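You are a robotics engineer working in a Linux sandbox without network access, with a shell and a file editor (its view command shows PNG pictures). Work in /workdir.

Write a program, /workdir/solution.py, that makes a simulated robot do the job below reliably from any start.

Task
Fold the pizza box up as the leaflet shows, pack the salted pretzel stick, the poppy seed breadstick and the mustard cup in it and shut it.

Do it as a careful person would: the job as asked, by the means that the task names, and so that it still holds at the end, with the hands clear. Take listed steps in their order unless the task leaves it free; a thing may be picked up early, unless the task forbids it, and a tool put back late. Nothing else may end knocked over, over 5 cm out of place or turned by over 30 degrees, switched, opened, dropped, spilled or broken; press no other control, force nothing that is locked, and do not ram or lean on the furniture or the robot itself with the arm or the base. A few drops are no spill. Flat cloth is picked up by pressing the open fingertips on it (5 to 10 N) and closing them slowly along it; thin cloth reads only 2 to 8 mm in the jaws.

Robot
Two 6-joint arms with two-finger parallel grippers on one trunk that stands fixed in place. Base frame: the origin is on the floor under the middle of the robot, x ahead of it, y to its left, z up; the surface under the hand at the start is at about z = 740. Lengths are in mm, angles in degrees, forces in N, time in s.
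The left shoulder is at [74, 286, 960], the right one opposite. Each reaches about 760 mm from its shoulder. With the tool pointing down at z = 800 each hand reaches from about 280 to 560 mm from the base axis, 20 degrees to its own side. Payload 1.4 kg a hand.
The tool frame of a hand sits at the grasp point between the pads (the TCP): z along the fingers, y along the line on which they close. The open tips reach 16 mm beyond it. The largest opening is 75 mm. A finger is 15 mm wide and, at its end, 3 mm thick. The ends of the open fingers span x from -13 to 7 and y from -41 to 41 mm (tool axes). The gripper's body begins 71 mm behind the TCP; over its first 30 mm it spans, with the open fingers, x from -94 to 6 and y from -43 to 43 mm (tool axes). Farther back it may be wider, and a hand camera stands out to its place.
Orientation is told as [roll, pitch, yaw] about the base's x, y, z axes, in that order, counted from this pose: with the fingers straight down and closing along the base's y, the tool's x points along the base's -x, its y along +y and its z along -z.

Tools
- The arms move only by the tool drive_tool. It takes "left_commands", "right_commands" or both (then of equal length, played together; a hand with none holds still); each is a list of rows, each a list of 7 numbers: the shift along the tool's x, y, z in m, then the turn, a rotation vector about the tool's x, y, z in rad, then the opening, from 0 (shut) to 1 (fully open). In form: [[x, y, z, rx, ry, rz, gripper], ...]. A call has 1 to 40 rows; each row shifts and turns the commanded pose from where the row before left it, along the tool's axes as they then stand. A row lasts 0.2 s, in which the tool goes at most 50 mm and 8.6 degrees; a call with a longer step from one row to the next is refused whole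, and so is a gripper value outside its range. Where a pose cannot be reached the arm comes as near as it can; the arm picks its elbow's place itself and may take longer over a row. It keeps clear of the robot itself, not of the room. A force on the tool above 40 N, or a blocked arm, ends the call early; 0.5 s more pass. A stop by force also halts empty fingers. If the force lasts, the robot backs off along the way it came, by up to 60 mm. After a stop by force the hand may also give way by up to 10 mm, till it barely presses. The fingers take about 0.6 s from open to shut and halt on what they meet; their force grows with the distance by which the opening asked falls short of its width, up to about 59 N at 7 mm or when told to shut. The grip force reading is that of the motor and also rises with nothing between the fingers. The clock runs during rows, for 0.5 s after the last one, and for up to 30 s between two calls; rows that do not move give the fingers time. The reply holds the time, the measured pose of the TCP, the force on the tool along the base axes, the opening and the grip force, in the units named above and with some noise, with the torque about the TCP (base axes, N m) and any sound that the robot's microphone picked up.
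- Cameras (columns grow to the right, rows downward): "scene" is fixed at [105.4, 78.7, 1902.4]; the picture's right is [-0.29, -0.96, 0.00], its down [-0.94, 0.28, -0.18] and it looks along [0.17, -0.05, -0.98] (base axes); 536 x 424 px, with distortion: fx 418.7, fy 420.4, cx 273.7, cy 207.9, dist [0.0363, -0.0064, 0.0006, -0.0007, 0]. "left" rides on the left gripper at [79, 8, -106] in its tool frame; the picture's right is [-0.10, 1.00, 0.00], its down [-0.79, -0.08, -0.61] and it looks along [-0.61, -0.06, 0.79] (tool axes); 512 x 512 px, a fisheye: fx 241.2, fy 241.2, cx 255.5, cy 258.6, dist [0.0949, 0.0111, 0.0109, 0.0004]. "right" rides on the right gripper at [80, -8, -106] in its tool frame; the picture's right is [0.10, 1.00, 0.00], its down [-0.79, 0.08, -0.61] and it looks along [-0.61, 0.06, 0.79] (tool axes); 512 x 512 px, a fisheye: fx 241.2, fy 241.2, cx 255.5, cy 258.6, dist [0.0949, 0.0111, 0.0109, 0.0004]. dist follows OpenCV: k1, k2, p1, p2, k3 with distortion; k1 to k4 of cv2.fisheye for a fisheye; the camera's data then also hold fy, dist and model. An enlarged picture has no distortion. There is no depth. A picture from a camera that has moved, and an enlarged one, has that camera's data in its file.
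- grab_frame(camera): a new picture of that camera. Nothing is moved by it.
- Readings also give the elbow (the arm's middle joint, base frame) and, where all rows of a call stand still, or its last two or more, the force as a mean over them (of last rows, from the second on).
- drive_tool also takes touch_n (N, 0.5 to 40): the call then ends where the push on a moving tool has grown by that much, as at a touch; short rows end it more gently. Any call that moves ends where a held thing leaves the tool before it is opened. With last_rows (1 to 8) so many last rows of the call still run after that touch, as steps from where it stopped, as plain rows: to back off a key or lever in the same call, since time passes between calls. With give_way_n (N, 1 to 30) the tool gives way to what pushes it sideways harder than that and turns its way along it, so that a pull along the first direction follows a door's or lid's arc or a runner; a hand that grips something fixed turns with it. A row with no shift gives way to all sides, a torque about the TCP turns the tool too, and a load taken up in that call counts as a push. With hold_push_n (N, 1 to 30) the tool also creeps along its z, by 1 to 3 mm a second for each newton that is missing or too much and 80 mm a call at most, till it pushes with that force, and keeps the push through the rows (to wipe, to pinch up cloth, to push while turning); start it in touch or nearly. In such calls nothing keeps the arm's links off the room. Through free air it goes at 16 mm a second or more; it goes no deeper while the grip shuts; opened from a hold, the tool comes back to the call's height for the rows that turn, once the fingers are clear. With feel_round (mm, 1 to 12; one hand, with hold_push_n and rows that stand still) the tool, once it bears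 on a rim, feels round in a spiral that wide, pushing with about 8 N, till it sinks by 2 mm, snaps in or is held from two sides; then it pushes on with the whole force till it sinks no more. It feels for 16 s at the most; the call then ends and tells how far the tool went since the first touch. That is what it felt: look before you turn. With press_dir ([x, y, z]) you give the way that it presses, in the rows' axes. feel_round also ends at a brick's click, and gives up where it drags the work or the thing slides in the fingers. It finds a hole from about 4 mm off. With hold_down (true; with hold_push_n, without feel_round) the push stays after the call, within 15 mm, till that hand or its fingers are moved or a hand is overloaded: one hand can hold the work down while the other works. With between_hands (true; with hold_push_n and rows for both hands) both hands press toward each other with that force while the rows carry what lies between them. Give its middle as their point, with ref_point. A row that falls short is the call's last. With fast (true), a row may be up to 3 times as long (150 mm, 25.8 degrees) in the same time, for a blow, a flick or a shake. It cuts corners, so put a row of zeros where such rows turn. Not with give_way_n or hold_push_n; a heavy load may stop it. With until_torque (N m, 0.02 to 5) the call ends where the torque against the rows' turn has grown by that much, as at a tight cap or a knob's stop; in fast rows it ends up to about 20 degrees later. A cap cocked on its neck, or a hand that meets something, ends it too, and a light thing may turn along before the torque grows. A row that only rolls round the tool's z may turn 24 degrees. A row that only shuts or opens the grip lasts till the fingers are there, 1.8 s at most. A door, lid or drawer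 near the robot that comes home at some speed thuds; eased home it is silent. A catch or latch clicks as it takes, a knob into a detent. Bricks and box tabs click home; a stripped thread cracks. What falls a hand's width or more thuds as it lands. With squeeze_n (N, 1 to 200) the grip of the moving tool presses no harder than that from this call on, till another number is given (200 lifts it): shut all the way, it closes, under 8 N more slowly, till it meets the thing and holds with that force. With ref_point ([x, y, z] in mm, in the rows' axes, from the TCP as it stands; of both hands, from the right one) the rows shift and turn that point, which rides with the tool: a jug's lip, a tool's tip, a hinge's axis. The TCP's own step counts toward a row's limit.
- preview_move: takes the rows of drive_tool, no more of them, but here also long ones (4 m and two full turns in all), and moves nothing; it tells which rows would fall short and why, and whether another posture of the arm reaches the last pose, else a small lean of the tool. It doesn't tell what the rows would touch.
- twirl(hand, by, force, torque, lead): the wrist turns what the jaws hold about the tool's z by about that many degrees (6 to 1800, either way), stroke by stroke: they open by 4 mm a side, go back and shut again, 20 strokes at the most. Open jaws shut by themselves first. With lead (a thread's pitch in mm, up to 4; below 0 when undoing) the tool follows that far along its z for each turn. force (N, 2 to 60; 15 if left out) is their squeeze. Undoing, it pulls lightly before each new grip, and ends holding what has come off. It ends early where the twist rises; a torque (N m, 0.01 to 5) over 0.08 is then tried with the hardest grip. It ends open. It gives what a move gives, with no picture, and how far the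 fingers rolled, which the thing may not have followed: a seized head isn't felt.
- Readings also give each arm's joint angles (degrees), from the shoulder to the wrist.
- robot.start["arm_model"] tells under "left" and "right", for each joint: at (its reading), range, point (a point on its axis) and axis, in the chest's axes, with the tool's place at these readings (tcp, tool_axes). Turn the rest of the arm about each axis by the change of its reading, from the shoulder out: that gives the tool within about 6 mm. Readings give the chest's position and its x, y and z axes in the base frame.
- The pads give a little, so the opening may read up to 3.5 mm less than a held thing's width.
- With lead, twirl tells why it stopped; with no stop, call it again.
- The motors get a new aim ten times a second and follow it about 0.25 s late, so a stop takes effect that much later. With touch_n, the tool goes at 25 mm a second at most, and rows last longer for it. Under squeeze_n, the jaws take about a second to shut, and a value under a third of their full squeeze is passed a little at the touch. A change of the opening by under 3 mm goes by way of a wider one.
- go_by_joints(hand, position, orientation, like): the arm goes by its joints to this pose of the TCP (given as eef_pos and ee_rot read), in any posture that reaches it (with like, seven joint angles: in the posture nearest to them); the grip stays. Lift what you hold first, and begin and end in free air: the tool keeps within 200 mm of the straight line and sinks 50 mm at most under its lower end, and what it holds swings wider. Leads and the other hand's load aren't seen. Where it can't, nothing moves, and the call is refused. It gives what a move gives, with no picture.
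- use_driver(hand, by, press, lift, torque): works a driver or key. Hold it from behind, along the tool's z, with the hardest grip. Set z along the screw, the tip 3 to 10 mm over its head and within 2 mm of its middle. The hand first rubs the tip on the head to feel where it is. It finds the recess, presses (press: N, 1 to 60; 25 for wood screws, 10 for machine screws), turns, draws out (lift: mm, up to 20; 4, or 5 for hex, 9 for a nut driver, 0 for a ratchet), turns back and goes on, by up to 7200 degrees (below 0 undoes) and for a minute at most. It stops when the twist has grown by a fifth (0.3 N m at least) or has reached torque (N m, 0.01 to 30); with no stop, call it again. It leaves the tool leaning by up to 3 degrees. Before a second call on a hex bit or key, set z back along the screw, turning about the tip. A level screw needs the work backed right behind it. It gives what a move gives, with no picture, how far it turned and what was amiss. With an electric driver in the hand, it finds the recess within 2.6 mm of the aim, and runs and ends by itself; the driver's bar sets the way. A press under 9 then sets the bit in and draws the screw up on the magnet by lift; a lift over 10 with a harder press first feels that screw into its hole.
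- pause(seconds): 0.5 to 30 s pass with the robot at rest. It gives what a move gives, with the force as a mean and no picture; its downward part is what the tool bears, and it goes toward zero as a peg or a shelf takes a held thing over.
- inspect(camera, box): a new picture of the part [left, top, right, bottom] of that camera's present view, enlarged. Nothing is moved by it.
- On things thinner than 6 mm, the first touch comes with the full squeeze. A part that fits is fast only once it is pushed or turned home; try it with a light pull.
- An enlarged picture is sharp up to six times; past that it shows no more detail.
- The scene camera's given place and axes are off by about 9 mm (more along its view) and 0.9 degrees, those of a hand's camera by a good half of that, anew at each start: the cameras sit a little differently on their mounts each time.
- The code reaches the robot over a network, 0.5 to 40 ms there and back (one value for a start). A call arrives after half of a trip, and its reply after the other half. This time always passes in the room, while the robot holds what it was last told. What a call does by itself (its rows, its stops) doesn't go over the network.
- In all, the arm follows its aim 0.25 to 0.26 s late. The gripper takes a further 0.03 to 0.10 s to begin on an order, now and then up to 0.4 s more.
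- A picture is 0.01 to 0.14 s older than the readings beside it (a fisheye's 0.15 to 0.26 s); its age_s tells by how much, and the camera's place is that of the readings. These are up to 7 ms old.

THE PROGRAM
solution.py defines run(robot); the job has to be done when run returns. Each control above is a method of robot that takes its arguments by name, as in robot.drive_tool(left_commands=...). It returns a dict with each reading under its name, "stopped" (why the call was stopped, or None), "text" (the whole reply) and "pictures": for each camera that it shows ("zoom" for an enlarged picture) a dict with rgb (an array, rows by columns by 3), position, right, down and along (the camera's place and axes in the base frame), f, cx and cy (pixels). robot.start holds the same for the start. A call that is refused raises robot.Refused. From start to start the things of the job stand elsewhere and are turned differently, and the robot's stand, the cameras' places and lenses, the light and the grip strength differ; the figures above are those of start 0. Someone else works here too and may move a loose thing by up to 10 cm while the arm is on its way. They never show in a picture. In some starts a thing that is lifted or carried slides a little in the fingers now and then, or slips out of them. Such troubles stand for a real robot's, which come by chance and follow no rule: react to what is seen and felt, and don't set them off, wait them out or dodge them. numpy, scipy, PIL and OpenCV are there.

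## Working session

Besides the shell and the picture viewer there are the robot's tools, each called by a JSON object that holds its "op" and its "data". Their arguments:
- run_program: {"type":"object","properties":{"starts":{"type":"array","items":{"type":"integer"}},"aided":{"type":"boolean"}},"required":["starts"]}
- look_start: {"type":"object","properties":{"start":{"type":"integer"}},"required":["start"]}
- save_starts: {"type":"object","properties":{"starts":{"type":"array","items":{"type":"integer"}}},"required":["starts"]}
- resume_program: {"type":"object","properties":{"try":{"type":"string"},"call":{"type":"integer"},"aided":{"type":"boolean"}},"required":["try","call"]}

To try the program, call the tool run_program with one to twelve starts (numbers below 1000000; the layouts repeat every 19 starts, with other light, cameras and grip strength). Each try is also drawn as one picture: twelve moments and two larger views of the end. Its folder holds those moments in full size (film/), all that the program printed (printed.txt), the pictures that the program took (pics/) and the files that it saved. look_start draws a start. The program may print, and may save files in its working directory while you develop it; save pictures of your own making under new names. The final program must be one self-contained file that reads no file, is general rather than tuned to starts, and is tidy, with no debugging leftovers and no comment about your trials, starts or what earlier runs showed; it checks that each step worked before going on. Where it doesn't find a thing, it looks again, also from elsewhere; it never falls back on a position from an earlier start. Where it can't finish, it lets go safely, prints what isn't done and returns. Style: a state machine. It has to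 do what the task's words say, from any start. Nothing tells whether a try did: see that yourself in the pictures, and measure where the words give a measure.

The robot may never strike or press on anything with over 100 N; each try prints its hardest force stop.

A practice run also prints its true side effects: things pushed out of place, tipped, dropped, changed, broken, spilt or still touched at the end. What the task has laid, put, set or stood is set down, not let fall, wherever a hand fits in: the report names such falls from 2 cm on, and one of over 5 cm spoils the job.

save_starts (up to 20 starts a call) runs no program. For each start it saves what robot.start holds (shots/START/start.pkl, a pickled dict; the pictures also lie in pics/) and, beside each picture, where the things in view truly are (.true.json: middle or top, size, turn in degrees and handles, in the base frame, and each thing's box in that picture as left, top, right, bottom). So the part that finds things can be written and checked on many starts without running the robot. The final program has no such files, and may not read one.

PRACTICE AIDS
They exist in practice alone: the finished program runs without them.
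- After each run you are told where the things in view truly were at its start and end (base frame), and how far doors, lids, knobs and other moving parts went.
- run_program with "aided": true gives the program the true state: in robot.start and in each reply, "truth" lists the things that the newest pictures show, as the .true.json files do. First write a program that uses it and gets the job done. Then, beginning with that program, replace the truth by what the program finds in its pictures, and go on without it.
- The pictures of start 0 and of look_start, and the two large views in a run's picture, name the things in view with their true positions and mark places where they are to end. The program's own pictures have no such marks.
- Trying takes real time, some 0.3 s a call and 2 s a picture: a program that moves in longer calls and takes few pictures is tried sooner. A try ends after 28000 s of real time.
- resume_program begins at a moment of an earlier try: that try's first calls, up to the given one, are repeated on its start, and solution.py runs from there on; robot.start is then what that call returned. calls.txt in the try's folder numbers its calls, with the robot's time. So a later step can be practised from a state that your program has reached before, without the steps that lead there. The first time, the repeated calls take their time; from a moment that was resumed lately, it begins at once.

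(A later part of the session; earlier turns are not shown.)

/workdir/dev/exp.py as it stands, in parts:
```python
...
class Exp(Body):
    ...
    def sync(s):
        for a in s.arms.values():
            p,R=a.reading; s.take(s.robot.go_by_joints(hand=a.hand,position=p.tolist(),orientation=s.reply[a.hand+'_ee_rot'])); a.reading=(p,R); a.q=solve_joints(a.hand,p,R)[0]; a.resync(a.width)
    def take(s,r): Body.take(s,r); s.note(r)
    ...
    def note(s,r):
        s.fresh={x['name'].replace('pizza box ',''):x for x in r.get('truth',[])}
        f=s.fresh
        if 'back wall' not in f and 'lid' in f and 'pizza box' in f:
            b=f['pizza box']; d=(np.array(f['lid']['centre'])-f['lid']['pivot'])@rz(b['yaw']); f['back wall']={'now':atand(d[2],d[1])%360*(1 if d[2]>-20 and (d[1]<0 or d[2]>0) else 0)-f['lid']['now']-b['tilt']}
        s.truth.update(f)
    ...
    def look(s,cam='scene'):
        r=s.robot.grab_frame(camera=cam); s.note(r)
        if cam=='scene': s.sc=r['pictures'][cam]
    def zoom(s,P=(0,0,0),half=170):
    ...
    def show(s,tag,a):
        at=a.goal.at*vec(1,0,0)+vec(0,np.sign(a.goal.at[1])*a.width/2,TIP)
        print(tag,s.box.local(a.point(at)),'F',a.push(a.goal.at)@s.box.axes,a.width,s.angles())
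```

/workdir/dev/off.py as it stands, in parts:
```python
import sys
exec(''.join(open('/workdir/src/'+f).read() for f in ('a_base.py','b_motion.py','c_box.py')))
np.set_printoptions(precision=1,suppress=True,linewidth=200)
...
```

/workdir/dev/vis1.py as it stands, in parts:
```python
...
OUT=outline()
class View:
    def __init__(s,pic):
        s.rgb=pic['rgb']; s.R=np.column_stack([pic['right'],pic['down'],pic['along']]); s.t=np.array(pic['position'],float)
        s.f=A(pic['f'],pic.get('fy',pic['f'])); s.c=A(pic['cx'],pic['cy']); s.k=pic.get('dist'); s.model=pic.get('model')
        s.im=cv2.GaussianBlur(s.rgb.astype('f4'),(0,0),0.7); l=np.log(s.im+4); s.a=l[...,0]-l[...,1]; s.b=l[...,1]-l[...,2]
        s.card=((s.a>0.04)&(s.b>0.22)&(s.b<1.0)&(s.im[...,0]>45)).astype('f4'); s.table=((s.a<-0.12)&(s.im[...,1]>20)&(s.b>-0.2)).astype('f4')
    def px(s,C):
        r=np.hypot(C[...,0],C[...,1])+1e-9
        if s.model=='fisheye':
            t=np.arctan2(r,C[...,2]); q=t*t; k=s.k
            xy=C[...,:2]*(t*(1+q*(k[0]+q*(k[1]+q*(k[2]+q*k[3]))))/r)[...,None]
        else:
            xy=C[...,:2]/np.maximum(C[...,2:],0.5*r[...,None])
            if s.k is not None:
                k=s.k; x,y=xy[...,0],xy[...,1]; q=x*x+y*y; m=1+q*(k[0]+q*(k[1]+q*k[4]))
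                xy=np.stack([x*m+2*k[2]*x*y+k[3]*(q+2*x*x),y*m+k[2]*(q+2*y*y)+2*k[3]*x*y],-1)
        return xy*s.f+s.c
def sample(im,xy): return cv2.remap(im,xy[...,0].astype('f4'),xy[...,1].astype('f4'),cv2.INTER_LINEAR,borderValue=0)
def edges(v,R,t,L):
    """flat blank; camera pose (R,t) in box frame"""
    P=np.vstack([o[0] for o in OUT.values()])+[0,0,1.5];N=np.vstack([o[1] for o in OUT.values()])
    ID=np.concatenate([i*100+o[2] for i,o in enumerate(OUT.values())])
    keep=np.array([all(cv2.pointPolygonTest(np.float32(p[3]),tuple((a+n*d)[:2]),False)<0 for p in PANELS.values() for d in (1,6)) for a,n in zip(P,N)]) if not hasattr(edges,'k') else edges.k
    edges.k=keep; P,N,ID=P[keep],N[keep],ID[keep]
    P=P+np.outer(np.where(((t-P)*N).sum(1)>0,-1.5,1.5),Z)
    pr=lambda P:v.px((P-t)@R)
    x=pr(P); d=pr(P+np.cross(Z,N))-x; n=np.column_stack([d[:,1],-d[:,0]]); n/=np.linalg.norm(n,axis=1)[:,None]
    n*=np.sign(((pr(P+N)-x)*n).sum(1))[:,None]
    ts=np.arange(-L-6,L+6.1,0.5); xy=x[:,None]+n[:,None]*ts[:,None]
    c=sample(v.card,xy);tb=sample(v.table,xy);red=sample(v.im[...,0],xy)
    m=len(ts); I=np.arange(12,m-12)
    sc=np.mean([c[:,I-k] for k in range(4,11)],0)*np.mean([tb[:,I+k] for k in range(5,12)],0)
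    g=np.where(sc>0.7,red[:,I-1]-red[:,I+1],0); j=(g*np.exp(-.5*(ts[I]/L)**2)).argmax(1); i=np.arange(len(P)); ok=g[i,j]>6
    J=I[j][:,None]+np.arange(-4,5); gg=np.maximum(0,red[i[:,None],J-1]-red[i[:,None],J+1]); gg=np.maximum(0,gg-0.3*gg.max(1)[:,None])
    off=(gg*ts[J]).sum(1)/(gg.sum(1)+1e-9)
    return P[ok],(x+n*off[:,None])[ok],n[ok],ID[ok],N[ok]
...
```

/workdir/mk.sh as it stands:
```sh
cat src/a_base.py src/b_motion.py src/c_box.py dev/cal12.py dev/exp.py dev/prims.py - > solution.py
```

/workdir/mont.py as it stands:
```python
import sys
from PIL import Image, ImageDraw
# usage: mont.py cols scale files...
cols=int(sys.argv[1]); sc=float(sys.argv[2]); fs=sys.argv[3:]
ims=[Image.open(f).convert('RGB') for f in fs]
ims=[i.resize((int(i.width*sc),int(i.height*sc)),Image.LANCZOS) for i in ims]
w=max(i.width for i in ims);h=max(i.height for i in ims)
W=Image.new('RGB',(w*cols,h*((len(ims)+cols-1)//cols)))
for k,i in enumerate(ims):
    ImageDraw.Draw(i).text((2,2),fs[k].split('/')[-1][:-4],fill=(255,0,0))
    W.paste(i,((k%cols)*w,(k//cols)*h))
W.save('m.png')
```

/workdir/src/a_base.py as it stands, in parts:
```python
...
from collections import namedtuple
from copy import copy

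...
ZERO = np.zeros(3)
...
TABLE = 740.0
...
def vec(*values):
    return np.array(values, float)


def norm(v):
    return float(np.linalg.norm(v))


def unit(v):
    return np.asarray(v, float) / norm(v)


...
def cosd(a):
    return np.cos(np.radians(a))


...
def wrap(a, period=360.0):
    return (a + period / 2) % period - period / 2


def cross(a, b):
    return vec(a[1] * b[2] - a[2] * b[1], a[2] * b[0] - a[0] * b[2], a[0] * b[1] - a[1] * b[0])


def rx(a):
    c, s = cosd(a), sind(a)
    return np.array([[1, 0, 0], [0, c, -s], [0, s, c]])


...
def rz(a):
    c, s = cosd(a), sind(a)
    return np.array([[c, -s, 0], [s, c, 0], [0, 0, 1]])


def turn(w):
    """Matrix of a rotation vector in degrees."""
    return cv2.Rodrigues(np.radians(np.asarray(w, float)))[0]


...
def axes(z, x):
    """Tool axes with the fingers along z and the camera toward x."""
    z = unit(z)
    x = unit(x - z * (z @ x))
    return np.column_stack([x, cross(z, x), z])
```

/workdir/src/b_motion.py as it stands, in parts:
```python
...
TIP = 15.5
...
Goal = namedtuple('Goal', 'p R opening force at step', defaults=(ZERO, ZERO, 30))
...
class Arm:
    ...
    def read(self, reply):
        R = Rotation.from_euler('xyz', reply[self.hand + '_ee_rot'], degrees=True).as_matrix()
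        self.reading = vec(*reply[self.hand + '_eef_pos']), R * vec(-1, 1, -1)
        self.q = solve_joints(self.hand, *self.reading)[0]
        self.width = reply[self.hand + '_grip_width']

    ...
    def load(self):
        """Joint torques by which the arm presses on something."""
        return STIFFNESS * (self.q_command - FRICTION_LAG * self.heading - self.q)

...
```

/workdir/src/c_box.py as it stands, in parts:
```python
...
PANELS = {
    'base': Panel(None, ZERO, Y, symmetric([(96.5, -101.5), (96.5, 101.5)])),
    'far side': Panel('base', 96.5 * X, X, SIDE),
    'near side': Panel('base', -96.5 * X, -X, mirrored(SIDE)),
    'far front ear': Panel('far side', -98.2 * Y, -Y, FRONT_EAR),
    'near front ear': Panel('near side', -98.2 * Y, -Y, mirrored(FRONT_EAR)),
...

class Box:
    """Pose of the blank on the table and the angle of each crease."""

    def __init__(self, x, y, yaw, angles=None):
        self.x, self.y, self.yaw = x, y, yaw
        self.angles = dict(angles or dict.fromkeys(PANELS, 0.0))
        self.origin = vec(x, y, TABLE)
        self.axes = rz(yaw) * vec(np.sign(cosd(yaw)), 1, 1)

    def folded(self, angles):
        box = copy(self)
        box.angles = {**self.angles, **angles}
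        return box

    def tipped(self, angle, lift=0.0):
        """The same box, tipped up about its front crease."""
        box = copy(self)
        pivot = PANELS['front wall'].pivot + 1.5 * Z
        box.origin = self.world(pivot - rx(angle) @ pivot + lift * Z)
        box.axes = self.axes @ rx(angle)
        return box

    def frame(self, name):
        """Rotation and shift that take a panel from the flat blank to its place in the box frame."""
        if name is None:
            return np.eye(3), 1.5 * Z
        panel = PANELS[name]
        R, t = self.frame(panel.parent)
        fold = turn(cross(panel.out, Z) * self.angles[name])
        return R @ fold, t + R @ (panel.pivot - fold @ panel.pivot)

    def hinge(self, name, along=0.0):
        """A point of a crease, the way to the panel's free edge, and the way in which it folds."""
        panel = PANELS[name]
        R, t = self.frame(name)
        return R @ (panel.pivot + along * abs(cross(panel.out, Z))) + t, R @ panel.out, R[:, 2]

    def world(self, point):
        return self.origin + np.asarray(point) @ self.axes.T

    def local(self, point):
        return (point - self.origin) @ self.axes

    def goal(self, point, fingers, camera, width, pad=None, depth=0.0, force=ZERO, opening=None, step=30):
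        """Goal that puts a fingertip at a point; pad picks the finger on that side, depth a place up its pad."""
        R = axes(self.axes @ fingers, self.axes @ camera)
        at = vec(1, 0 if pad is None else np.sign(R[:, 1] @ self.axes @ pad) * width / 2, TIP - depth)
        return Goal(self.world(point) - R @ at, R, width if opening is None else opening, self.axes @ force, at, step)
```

View /workdir/m.png

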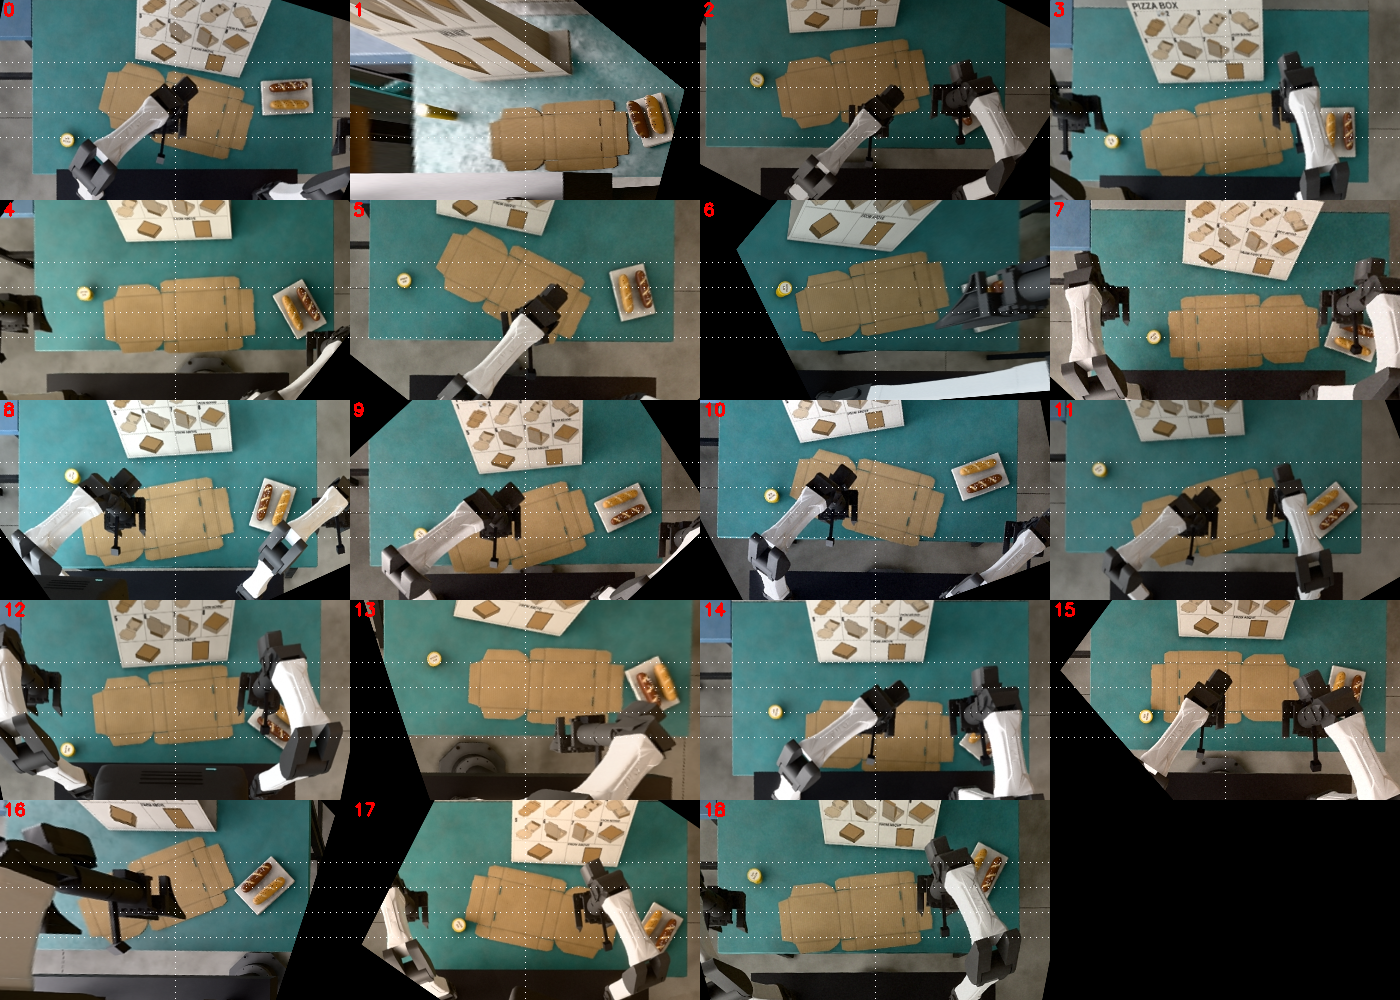

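```bash
cd /workdir && python3 mont.py 3 0.9 shots/1/pics/000_scene.png shots/6/pics/000_scene.png shots/16/pics/000_scene.png
```

```text
(no output)
```

View /workdir/m.png

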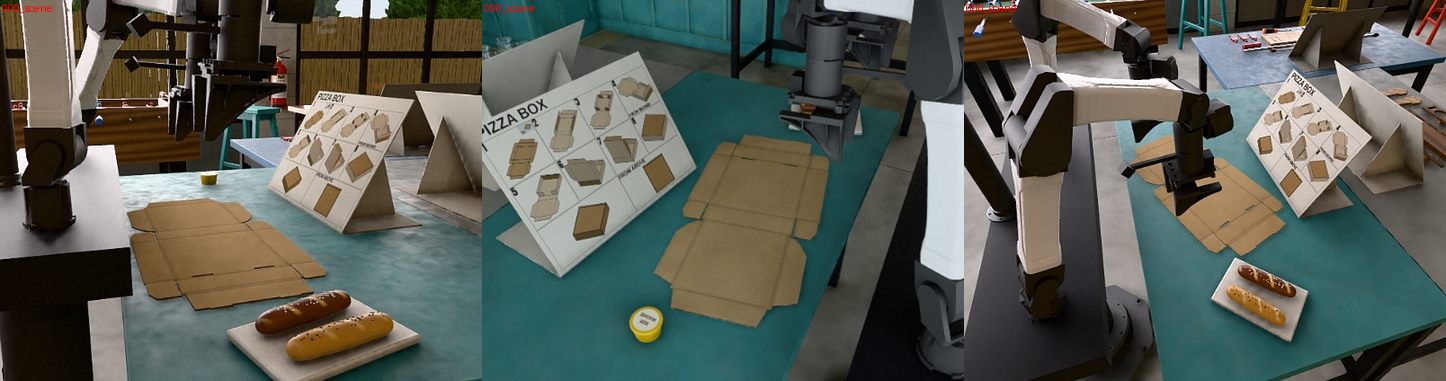

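```bash
cd /workdir && cat > t.py <<'E'
exec(open('dev/off.py').read())
A=vec
src=open('dev/vis1.py').read(); exec(src[src.index('class View'):src.index('def edges')])
import pickle,json
from collections import defaultdict
S=defaultdict(list)
for s in range(19):
  d=pickle.load(open(f'shots/{s}/start.pkl','rb'))
  for cam in ('scene','left','right'):
    v=View(d['pictures'][cam]); T=json.load(open(f'shots/{s}/pics/000_{cam}.true.json')); T=T if isinstance(T,list) else T['things']; T={t['name']:t for t in T}
    def get(k,P):
        xy=v.px((np.array(P)-v.t)@v.R)[None]; r=[np.median(sample(m,xy)) for m in (v.a,v.b,v.im[...,0])]
        if r[2]>0: S[k].append(r)
    for n,t in T.items():
        if 'yaw' not in t or 'centre' not in t: continue
        c=vec(*t['centre']); R=rz(t['yaw'])
        if n=='pizza box': get('card',[c+R@vec(u,w,2) for u in (-30,0,30) for w in (-30,0,30)]); get('table',[c+R@vec(u,w,0) for u,w in ((130,-200),(125,-215),(140,-190))])
        if 'stick' in n: get(n[:6],[c+R@vec(u,w,8) for u in range(-50,51,5) for w in (-5,0,5)])
        if 'cup' in n: get('cuptop',[c+rz(a)@vec(15,0,15) for a in range(0,360,20)]); get('cuprim',[c+rz(a)@vec(25,0,15) for a in range(0,360,20)])
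        if 'board' in n: get('board',[c+R@vec(u,w,6) for u in (-50,0,50) for w in (-88,88)])
np.set_printoptions(precision=2)
for k,x in S.items(): print(k,len(x),*np.percentile(x,[0,10,50,90,100],axis=0).T)
E
python3 t.py; ls runs/077_start12/pics | grep png; python3 mont.py 3 0.9 $(ls runs/077_start12/pics/*t.png | head -6)
```

```text
card 57 [0.   0.16 0.22 0.26 0.29] [-0.01  0.3   0.38  0.43  0.58] [ 29.63 138.59 162.31 192.   232.53]
table 56 [-0.96 -0.72 -0.45  0.13  0.24] [-0.07 -0.02  0.04  0.25  0.8 ] [ 11.45  28.32  60.4  148.12 210.18]
salted 50 [-0.64 -0.01  0.34  0.44  0.54] [-0.05  0.05  0.33  0.51  0.86] [ 23.82  78.7  107.24 145.2  251.72]
poppy  51 [-0.72  0.01  0.28  0.38  0.61] [-0.    0.05  0.55  0.86  1.07] [ 13.38  76.51 153.88 201.05 251.64]
cuptop 44 [-0.37 -0.25  0.03  0.13  0.28] [-0.04  0.    0.14  0.41  1.44] [ 18.19  91.96 184.17 234.71 249.63]
cuprim 44 [-0.48 -0.37 -0.05  0.1   0.27] [-0.04 -0.01  0.11  0.41  0.86] [ 21.19  59.36 128.64 192.78 246.68]
board 29 [-0.46 -0.35  0.05  0.13  0.14] [0.01 0.05 0.08 0.13 0.18] [ 24.96  63.72 127.14 190.24 240.36]
421_scene.png
424_scene.png
433_right.png
438_right.png
448_right.png
453_right.png
465_left.png
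472_left.png
```

View /workdir/m.png

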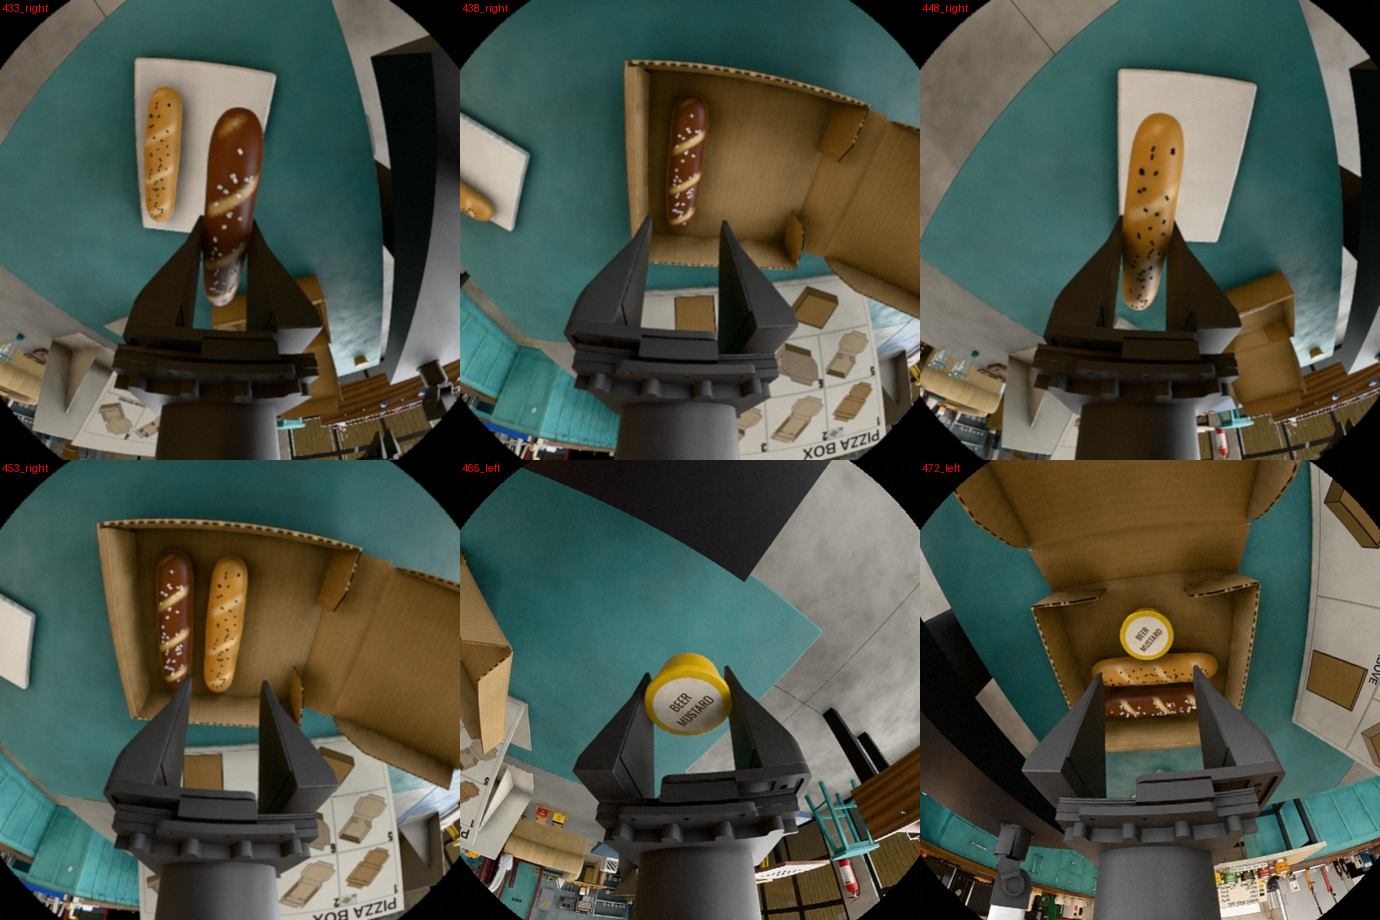

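```bash
cd /workdir && mkdir -p old && cp -r src old/src_079 && cp -r dev old/dev_079 && python3 - <<'E'
s=open('src/c_box.py').read()
s=s[:s.index('class Box:')]
s+='''class Box:
    """Pose of the blank on the table and the angle of each crease."""

    def __init__(self, x, y, yaw, angles=None):
        self.pose = vec(x, y, yaw)
        self.angles = dict(angles or dict.fromkeys(PANELS, 0.0))
        self.origin = vec(x, y, TABLE)
        self.lid_side = 1 if cosd(yaw) > 0 else -1
        self.axes = rz(yaw) * vec(self.lid_side, 1, 1)

    def moved(self, change):
        return Box(*(self.pose + change), self.angles)

    def folded(self, angles):
        box = copy(self)
        box.angles = {**self.angles, **angles}
        return box

    def tipped(self, angle, lift=0.0):
        """The same box, tipped up about its front crease."""
        box = copy(self)
        pivot = PANELS['front wall'].pivot + 1.5 * Z
        box.origin = self.world(pivot - rx(angle) @ pivot + lift * Z)
        box.axes = self.axes @ rx(angle)
        return box

    def frames(self):
        """For each panel, the rotation and shift that take it from the flat blank to its place in the box frame."""
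        frames = {}
        for name, panel in PANELS.items():
            R, t = frames.get(panel.parent, (np.eye(3), 1.5 * Z))
            fold = turn(cross(panel.out, Z) * self.angles[name])
            frames[name] = R @ fold, t + R @ (panel.pivot - fold @ panel.pivot)
        return frames

    def place(self, flat, owner):
        """Where points of the flat blank are in the box frame; owner numbers their panels."""
        R, t = map(np.array, zip(*self.frames().values()))
        return np.einsum('nij,...nj->...ni', R[owner], flat) + t[owner]

    def hinge(self, name, along=0.0):
        """A point of a crease, the way to the panel's free edge, and the way in which it folds."""
        panel = PANELS[name]
        R, t = self.frames()[name]
        return R @ (panel.pivot + along * abs(cross(panel.out, Z))) + t, R @ panel.out, R[:, 2]

    def world(self, point):
        return self.origin + np.asarray(point) @ self.axes.T

    def local(self, point):
        return (point - self.origin) @ self.axes

    def goal(self, point, fingers, camera, width, pad=None, depth=0.0, force=ZERO, opening=None, step=30):
        """Goal that puts a fingertip at a point; pad picks the finger on that side, depth a place up its pad."""
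        R = axes(self.axes @ fingers, self.axes @ camera)
        at = vec(1, 0 if pad is None else np.sign(R[:, 1] @ self.axes @ pad) * width / 2, TIP - depth)
        return Goal(self.world(point) - R @ at, R, width if opening is None else opening, self.axes @ force, at, step)


def draw_blank():
    """Map of the flat blank with the number of the panel at each millimetre."""
    chart = np.full((620, 320), -1, np.int16)
    for number, panel in enumerate(PANELS.values()):
        cv2.fillPoly(chart, [np.int32((np.array(panel.outline) + (160, 220)) * 16)], number, shift=4)
    return chart


def panel_at(flat, chart=draw_blank()):
    return chart[np.clip(flat[..., 1] + 220.5, 0, 619).astype(int), np.clip(flat[..., 0] + 160.5, 0, 319).astype(int)]


def trace_rims():
    """Points all round each panel, the way out of the panel there, and the panel's number."""
    rows = []
    for number, panel in enumerate(PANELS.values()):
        corners = [vec(*corner, 0) for corner in panel.outline]
        for a, b in zip(corners, corners[1:] + corners[:1]):
            count = max(1, round(norm(b - a) / 6))
            rows += [(a + (b - a) * (i + .5) / count, cross(unit(b - a), Z), number) for i in range(count)]
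    return map(np.array, zip(*rows))


RIM, RIM_OUT, RIM_PANEL = trace_rims()
RIM_NEIGHBOUR = np.where(panel_at(RIM + RIM_OUT * 1.1) < 0, -1, panel_at(RIM + RIM_OUT * 2))


def moving_with(names):
    """For each panel, whether it moves with one of these creases."""
    moves = {None: False}
    for name, panel in PANELS.items():
        moves[name] = name in names or moves[panel.parent]
    return np.array([moves[name] for name in PANELS])


def first_hit(box, eye, points):
    """At what share of the way from the eye to each point (box frame) the first panel lies."""
    nearest = np.full(points.shape[:-1], np.inf)
    for number, (R, t) in enumerate(box.frames().values()):
        start, way = (eye - t) @ R, (points - eye) @ R
        share = -start[2] / (way[..., 2] + 1e-9)
        hit = (share > 0) & (panel_at(start + way * share[..., None]) == number)
        nearest[hit] = np.minimum(nearest, share)[hit]
    return nearest


'''
open('src/c_box.py','w').write(s)
E
cat > src/d_sight.py <<'E'
# ---------------------------------------------------------------- seeing the box

def sample(layer, pixels):
    flat = pixels.reshape(-1, pixels.shape[-2], 2).astype('f4')
    values = cv2.remap(layer.astype('f4', copy=False), flat, None, cv2.INTER_LINEAR)
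    return values.reshape(pixels.shape[:-1] + layer.shape[2:])


class View:
    """A picture, the place of its camera, and which of its pixels show card or table."""

    def __init__(self, picture):
        self.p = vec(*picture['position'])
        self.R = np.column_stack([picture['right'], picture['down'], picture['along']])
        self.f = vec(picture['f'], picture.get('fy', picture['f']))
        self.centre = vec(picture['cx'], picture['cy'])
        self.dist = picture.get('dist', np.zeros(4))
        self.fisheye = picture.get('model') == 'fisheye'
        self.image = cv2.GaussianBlur(picture['rgb'].astype('f4'), (0, 0), .7)
        red, green, blue = np.log(self.image + 4).transpose(2, 0, 1)
        self.redness, self.yellowness = red - green, green - blue
        self.warmth = self.image[..., 0] - .7 * self.image[..., 1]
        self.detail = cv2.GaussianBlur(np.hypot(*np.gradient(np.log(self.image[..., 0] + 15))), (0, 0), 1.0)
        self.sort(self.image.max(2) > 18)

    def sort(self, seen):
        self.seen = seen
        self.card = np.float32(seen & (self.redness > .06) & (self.redness + self.yellowness > .4))
        self.table = np.float32(seen & (self.redness < -.15) & (self.yellowness > -.2))
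        self.ground = np.maximum(self.table, (seen & (self.image[..., 1] > 75)) - self.card)
        self.vote = self.card - .5 * (self.table + self.ground)

    def hide_hand(self, p, R, width):
        """Leaves out the pixels that show the camera's own hand."""
        solids = [[(x, y, z) for x in (12, -40, -94) for y in (-56, 0, 56) for z in (-64, -100, -140)]]
        for side in (1, -1):
            finger = ((6, -1, 17), (6, 4, 17), (-5, -1, 17), (8, -1, -71), (8, 27, -62), (8, 24, -46), (-77, -1, -71))
            solids.append([(x, side * (y + width / 2), z) for x, y, z in finger])
        hand = np.zeros(self.seen.shape, np.uint8)
        for solid in solids:
            cv2.fillConvexPoly(hand, cv2.convexHull(np.int32(self.pixels(p + np.array(solid) @ R.T))), 1)
        self.sort(self.seen & (cv2.dilate(hand, np.ones((5, 5), np.uint8)) == 0))

    def moved(self, change):
        view = copy(self)
        view.p, view.R = self.p + change[:3], turn(change[3:]) @ self.R
        return view

    def pixels(self, points):
        ray = (points - self.p) @ self.R
        off_axis = np.hypot(ray[..., 0], ray[..., 1]) + 1e-9
        angle = np.minimum(np.arctan2(off_axis, ray[..., 2]), 1.35 if self.fisheye else 1.0)
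        radius, terms = (angle, self.dist[:4]) if self.fisheye else (np.tan(angle), self.dist[:2])
        radius = radius * np.polyval([*terms[::-1], 1], radius ** 2)
        return ray[..., :2] * (radius / off_axis)[..., None] * self.f + self.centre


# Rim points by number, the shift from each to the card's surface, their pixels, the way across the edge
# in the picture, and whether the edge has no card behind it.
Edges = namedtuple('Edges', 'index shift pixel across outer')


def expected_edges(view, box):
    """The edges that a box in this state would show."""
    eye = box.local(view.p)
    point, beyond, above = box.place(np.array([RIM, RIM + RIM_OUT, RIM + Z]), RIM_PANEL)
    out, normal = beyond - point, above - point
    aside = np.cross(np.cross(normal, out), point - eye)
    aside /= np.linalg.norm(aside, axis=1)[:, None]
    straight, one, other = first_hit(box, eye, np.array([point, point + 5 * aside, point - 5 * aside]))
    outer = np.isinf(one) != np.isinf(other)
    aside[np.isfinite(one)] *= -1
    cut = RIM_NEIGHBOUR < 0
    bent = (RIM_NEIGHBOUR < RIM_PANEL) & (outer | (vec(*box.angles.values())[RIM_PANEL] > 30))
    shift = aside * (outer * np.where(cut, 1.5 * abs((aside * normal).sum(1)), 1.4))[:, None]
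    pixel, ahead, past = view.pixels(box.world(point + shift + np.array([0 * out, np.cross(normal, out), aside])))
    across = (ahead - pixel)[:, ::-1] * (1, -1)
    across *= (np.sign((across * (past - pixel)).sum(1)) / (np.linalg.norm(across, axis=1) + 1e-9))[:, None]
    shown = (cut | bent) & (straight > .985) & (sample(view.seen, pixel) > .9)
    return Edges(np.flatnonzero(shown), shift[shown], pixel[shown], across[shown], outer[shown])


def find_edges(view, edges, reach):
    """Those of the expected edges that the picture shows within reach pixels, at the pixels where it does."""
    steps = np.arange(-reach - 6, reach + 6.1, .5)
    if not len(edges.index):
        return edges
    line = edges.pixel[:, None] + edges.across[:, None] * steps[:, None]
    card = sample(view.card, line)
    behind = np.where(edges.outer[:, None], sample(view.ground, line), card)
    slope = np.where(edges.outer[:, None], -np.gradient(sample(view.warmth, line), axis=1),
                     .5 * abs(np.gradient(sample(view.image[..., 0], line), axis=1)))
    middle = np.arange(12, len(steps) - 12)
    suits = sum(card[:, middle - k] for k in range(4, 10)) * sum(behind[:, middle + k] for k in range(5, 11)) > 25
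    strength = suits * slope[:, middle]
    best = (strength * np.exp(-.5 * (steps[middle] / reach) ** 2)).argmax(1)
    rows, near = np.arange(len(best)), middle[best][:, None] + np.arange(-4, 5)
    weight = slope[rows[:, None], near]
    weight = np.maximum(weight - .3 * weight.max(1)[:, None], 1e-9)
    offset = (weight * steps[near]).sum(1) / weight.sum(1)
    found = strength[rows, best] > 1.2
    return Edges(*(part[found] for part in edges._replace(pixel=edges.pixel + edges.across * offset[:, None])))


def edge_misses(view, box, edges):
    point = box.world(box.place(RIM[edges.index], RIM_PANEL[edges.index]) + edges.shift)
    return ((view.pixels(point) - edges.pixel) * edges.across).sum(1)


def settle(misses, weight, start, spread, scale):
    """A few robust Gauss-Newton steps; spread tells how far from zero each unknown is likely to be."""
    x = start
    for _ in range(3):
        miss = misses(x)
        J = np.column_stack([(misses(x + .01 * step) - miss) / .01 for step in np.eye(len(x))])
        change = np.zeros(len(x))
        for _ in range(6):
            trust = weight / (1 + ((miss + J @ change) / scale) ** 2) / (2 * scale) ** 2
            change = -np.linalg.solve((J.T * trust) @ J + np.diag(spread ** -2.0),
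                                      (J.T * trust) @ miss + x / spread ** 2)
        x = x + change
        if abs(change).max() < 1:
            break
    return x


def fit(box, views, reaches, creases=(), ignored=(), box_slack=(30, 30, 8), camera_slack=(.8, .2)):
    """Box and views, shifted and folded so that the edges agree; the ignored creases' panels do not count."""
    spread = np.r_[box_slack, [10] * len(creases), np.tile(np.repeat(camera_slack, 3), len(views))]
    counts = ~moving_with(ignored)[RIM_PANEL]

    def state(x):
        angles = {name: box.angles[name] + change for name, change in zip(creases, x[3:])}
        nudges = x[3 + len(creases):].reshape(-1, 6)
        return box.moved(x[:3]).folded(angles), [view.moved(nudge) for view, nudge in zip(views, nudges)]

    def misses(x):
        guess, cameras = state(x)
        return np.concatenate([edge_misses(view, guess, edges) for view, edges in zip(cameras, found)])

    unknowns = np.zeros(len(spread))
    for reach in reaches:
        now, moved = state(unknowns)
        found = [find_edges(view, expected_edges(view, now), reach) for view in moved]
        inner = .05 * (len(creases) > 0 and reach < 7)
        weight = np.concatenate([np.where(edges.outer, 1, inner) * counts[edges.index] for edges in found])
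        unknowns = settle(misses, weight, unknowns, spread, reach / 5)
    return state(unknowns)


def agreement(box, views, ignored=()):
    """Share of the box's outline, where not hidden, that the pictures confirm."""
    confirmed, visible = 0, 12
    for view in views:
        edges = expected_edges(view, box)
        edges = Edges(*(part[edges.outer & ~moving_with(ignored)[RIM_PANEL[edges.index]]] for part in edges))
        if len(edges.index):
            sides = edges.pixel + np.multiply.outer((-4, 4), edges.across)
            visible += (sample(view.card + view.ground, sides).min(0) > .5).sum()
            confirmed += (abs(edge_misses(view, box, find_edges(view, edges, 3))) < 2.5).sum()
    return confirmed / visible


def likeness(box, views, creases):
    """How well the panels that move with these creases cover card, spare the table and lie on edges."""
    score = 0.0
    rim = box.world(box.place(RIM, RIM_PANEL))
    for view in views:
        pixels, cover = np.int32(view.pixels(rim) * 4), np.zeros(view.vote[::2, ::2].shape, np.uint8)
        for number in range(len(PANELS)):
            cv2.fillPoly(cover, [pixels[RIM_PANEL == number]], 1, shift=3)
        score += view.vote[::2, ::2][cover > 0].sum()
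        edges = expected_edges(view, box)
        inner = edges.pixel[moving_with(creases)[RIM_PANEL[edges.index]] & (RIM_NEIGHBOUR[edges.index] < 0)]
        if len(inner):
            score += 40 * (np.minimum(sample(view.detail, inner), .15) - .04).sum()
    return score


def scan(box, views, choices):
    """The box with that mix of the given crease angles which looks most like the pictures."""
    mixes = (box.folded(dict(zip(choices, angles))) for angles in product(*choices.values()))
    return max(mixes, key=lambda mix: likeness(mix, views, choices))


def search(box, views, xs, ys, yaws, ignored=()):
    """The pose on a grid at which the box covers most card and has least card around it."""
    flat = np.mgrid[-140:141:28, -200:381:29, 0:1].reshape(3, -1).T.astype(float)
    flat = flat[(panel_at(flat) >= 0) & ~moving_with(ignored)[panel_at(flat)]]
    inside = box.place(flat, panel_at(flat))
    around = box.place(RIM + 14 * RIM_OUT, RIM_PANEL)[::4]
    around = around[np.isinf(first_hit(box, 1e4 * Z, around)) & (around[:, 2] < 5)]
    signs = np.r_[np.ones(len(inside)), -.5 * np.ones(len(around))]
    shifts = np.array(list(product(xs, ys, [0])), float)
    poses = []
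    for yaw in yaws:
        points = Box(0, 0, yaw).world(np.vstack([inside, around])) + shifts[:, None]
        score = sum(sample(view.vote, view.pixels(points)) for view in views) @ signs
        poses.append((score.max(), *shifts[score.argmax(), :2], yaw))
    return Box(*max(poses)[1:], box.angles)


def find_blank(view):
    """The flat blank in one picture, the camera's place as seen from it, and how sure that is."""
    finds = []
    for yaw in (0, 180):
        box = search(Box(0, 0, 0), [view], range(220, 620, 16), range(-320, 321, 16), range(yaw - 60, yaw + 61, 6))
        box = fit(box, [view], (20, 12))[0]
        finds.append((box, *locate_camera(box, view)))
    return max(finds, key=lambda find: find[2])


def locate_camera(box, view):
    views = fit(box, [view], (30, 20, 10, 5, 3, 3), box_slack=(1e-3,) * 3, camera_slack=(25, 5))[1]
    return views[0], agreement(box, views)


E
sed -i 's/^from copy import copy/from copy import copy\nfrom itertools import product/' src/a_base.py
sed -i "s/for f in ('a_base.py','b_motion.py','c_box.py')))/for f in sorted(__import__('os').listdir('\/workdir\/src')) if f.endswith('.py')))/" dev/off.py
cat >> dev/off.py <<'E'
import pickle,json,glob,time
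def truth(f):
    T=json.load(open(f)); T=T if isinstance(T,list) else T['things']; return {t['name']:t for t in T}
def draw(view,box,scale=1):
    im=cv2.resize(np.clip(view.image*np.where(view.seen,1,.5)[...,None],0,255).astype('u1'),None,fx=scale,fy=scale); e=expected_edges(view,box)
    for p,o in zip(e.pixel,e.outer): cv2.circle(im,tuple(int(c) for c in ((p+.5)*scale)),1,(255,0,0) if o else (0,0,255),-1)
    return im
def save(ims,cols):
    ims=list(ims); ims+=[0*ims[0]]*(-len(ims)%cols); cv2.imwrite('/workdir/m.png',np.vstack([np.hstack(ims[i:i+cols]) for i in range(0,len(ims),cols)])[...,::-1])
E
cat > t.py <<'E'
exec(open('dev/off.py').read())
for s in range(19):
  d=pickle.load(open(f'shots/{s}/start.pkl','rb')); t=truth(f'shots/{s}/pics/000_scene.true.json')['pizza box']; o=''; t0=time.time()
  for cam in ('scene','left','right'):
    b,v,a=find_blank(View(d['pictures'][cam])); e=b.pose-(*t['centre'][:2],t['yaw']); o+=' | %d %d %d %.2f'%(e[0],e[1],wrap(e[2]),a)
  print(s,o,round(time.time()-t0,1))
E
python3 t.py
```

```text
0  | 7 2 0 0.88 | 26 33 3 0.92 | 1 1 0 0.95 3.0
1  | -7 14 0 0.90 | -2 -33 -3 0.91 | 9 -19 0 0.93 2.9
2  | 12 5 0 0.89 | 0 5 -1 0.89 | -12 -8 2 0.93 2.8
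3  | -24 2 0 0.93 | -45 -6 -3 0.83 | 6 7 -3 0.95 2.6
4  | 2 -3 0 0.93 | -4 2 -2 0.88 | 0 -9 2 0.85 2.7
5  | -6 -1 0 0.86 | 2 -17 -7 0.88 | 9 30 -3 0.96 2.7
6  | 4 -10 0 0.95 | 21 -45 0 0.89 | 4 0 3 0.94 2.8
7  | 7 15 0 0.97 | -2 10 -1 0.92 | -11 1 0 0.95 2.6
8  | -12 11 0 0.85 | 3 -6 0 0.77 | 30 4 -4 0.89 3.1
9  | -8 23 0 0.64 | 0 -16 0 0.84 | -26 6 3 0.93 3.2
10  | -5 13 0 0.86 | 11 -8 0 0.81 | -42 34 4 0.92 3.2
11  | -6 -18 0 0.85 | -3 -8 4 0.88 | -27 0 6 0.94 3.2
12  | 15 0 0 0.91 | 17 5 0 0.95 | -8 0 5 0.96 2.9
13  | 11 -6 0 0.87 | -15 -14 -3 0.75 | -31 -69 9 0.75 2.9
14  | 1 8 0 0.71 | -1 -28 3 0.77 | 8 1 -3 0.95 2.8
15  | -2 -20 0 0.79 | 1 -3 0 0.90 | 1 15 0 0.90 3.4
16  | 0 1 0 0.86 | -6 11 0 0.92 | -4 -2 -3 0.96 3.0
17  | -3 -15 0 0.80 | -21 8 -4 0.72 | 27 -23 -6 0.84 3.4
18  | -8 8 0 0.94 | 19 0 2 0.88 | -8 7 1 0.94 3.2
```

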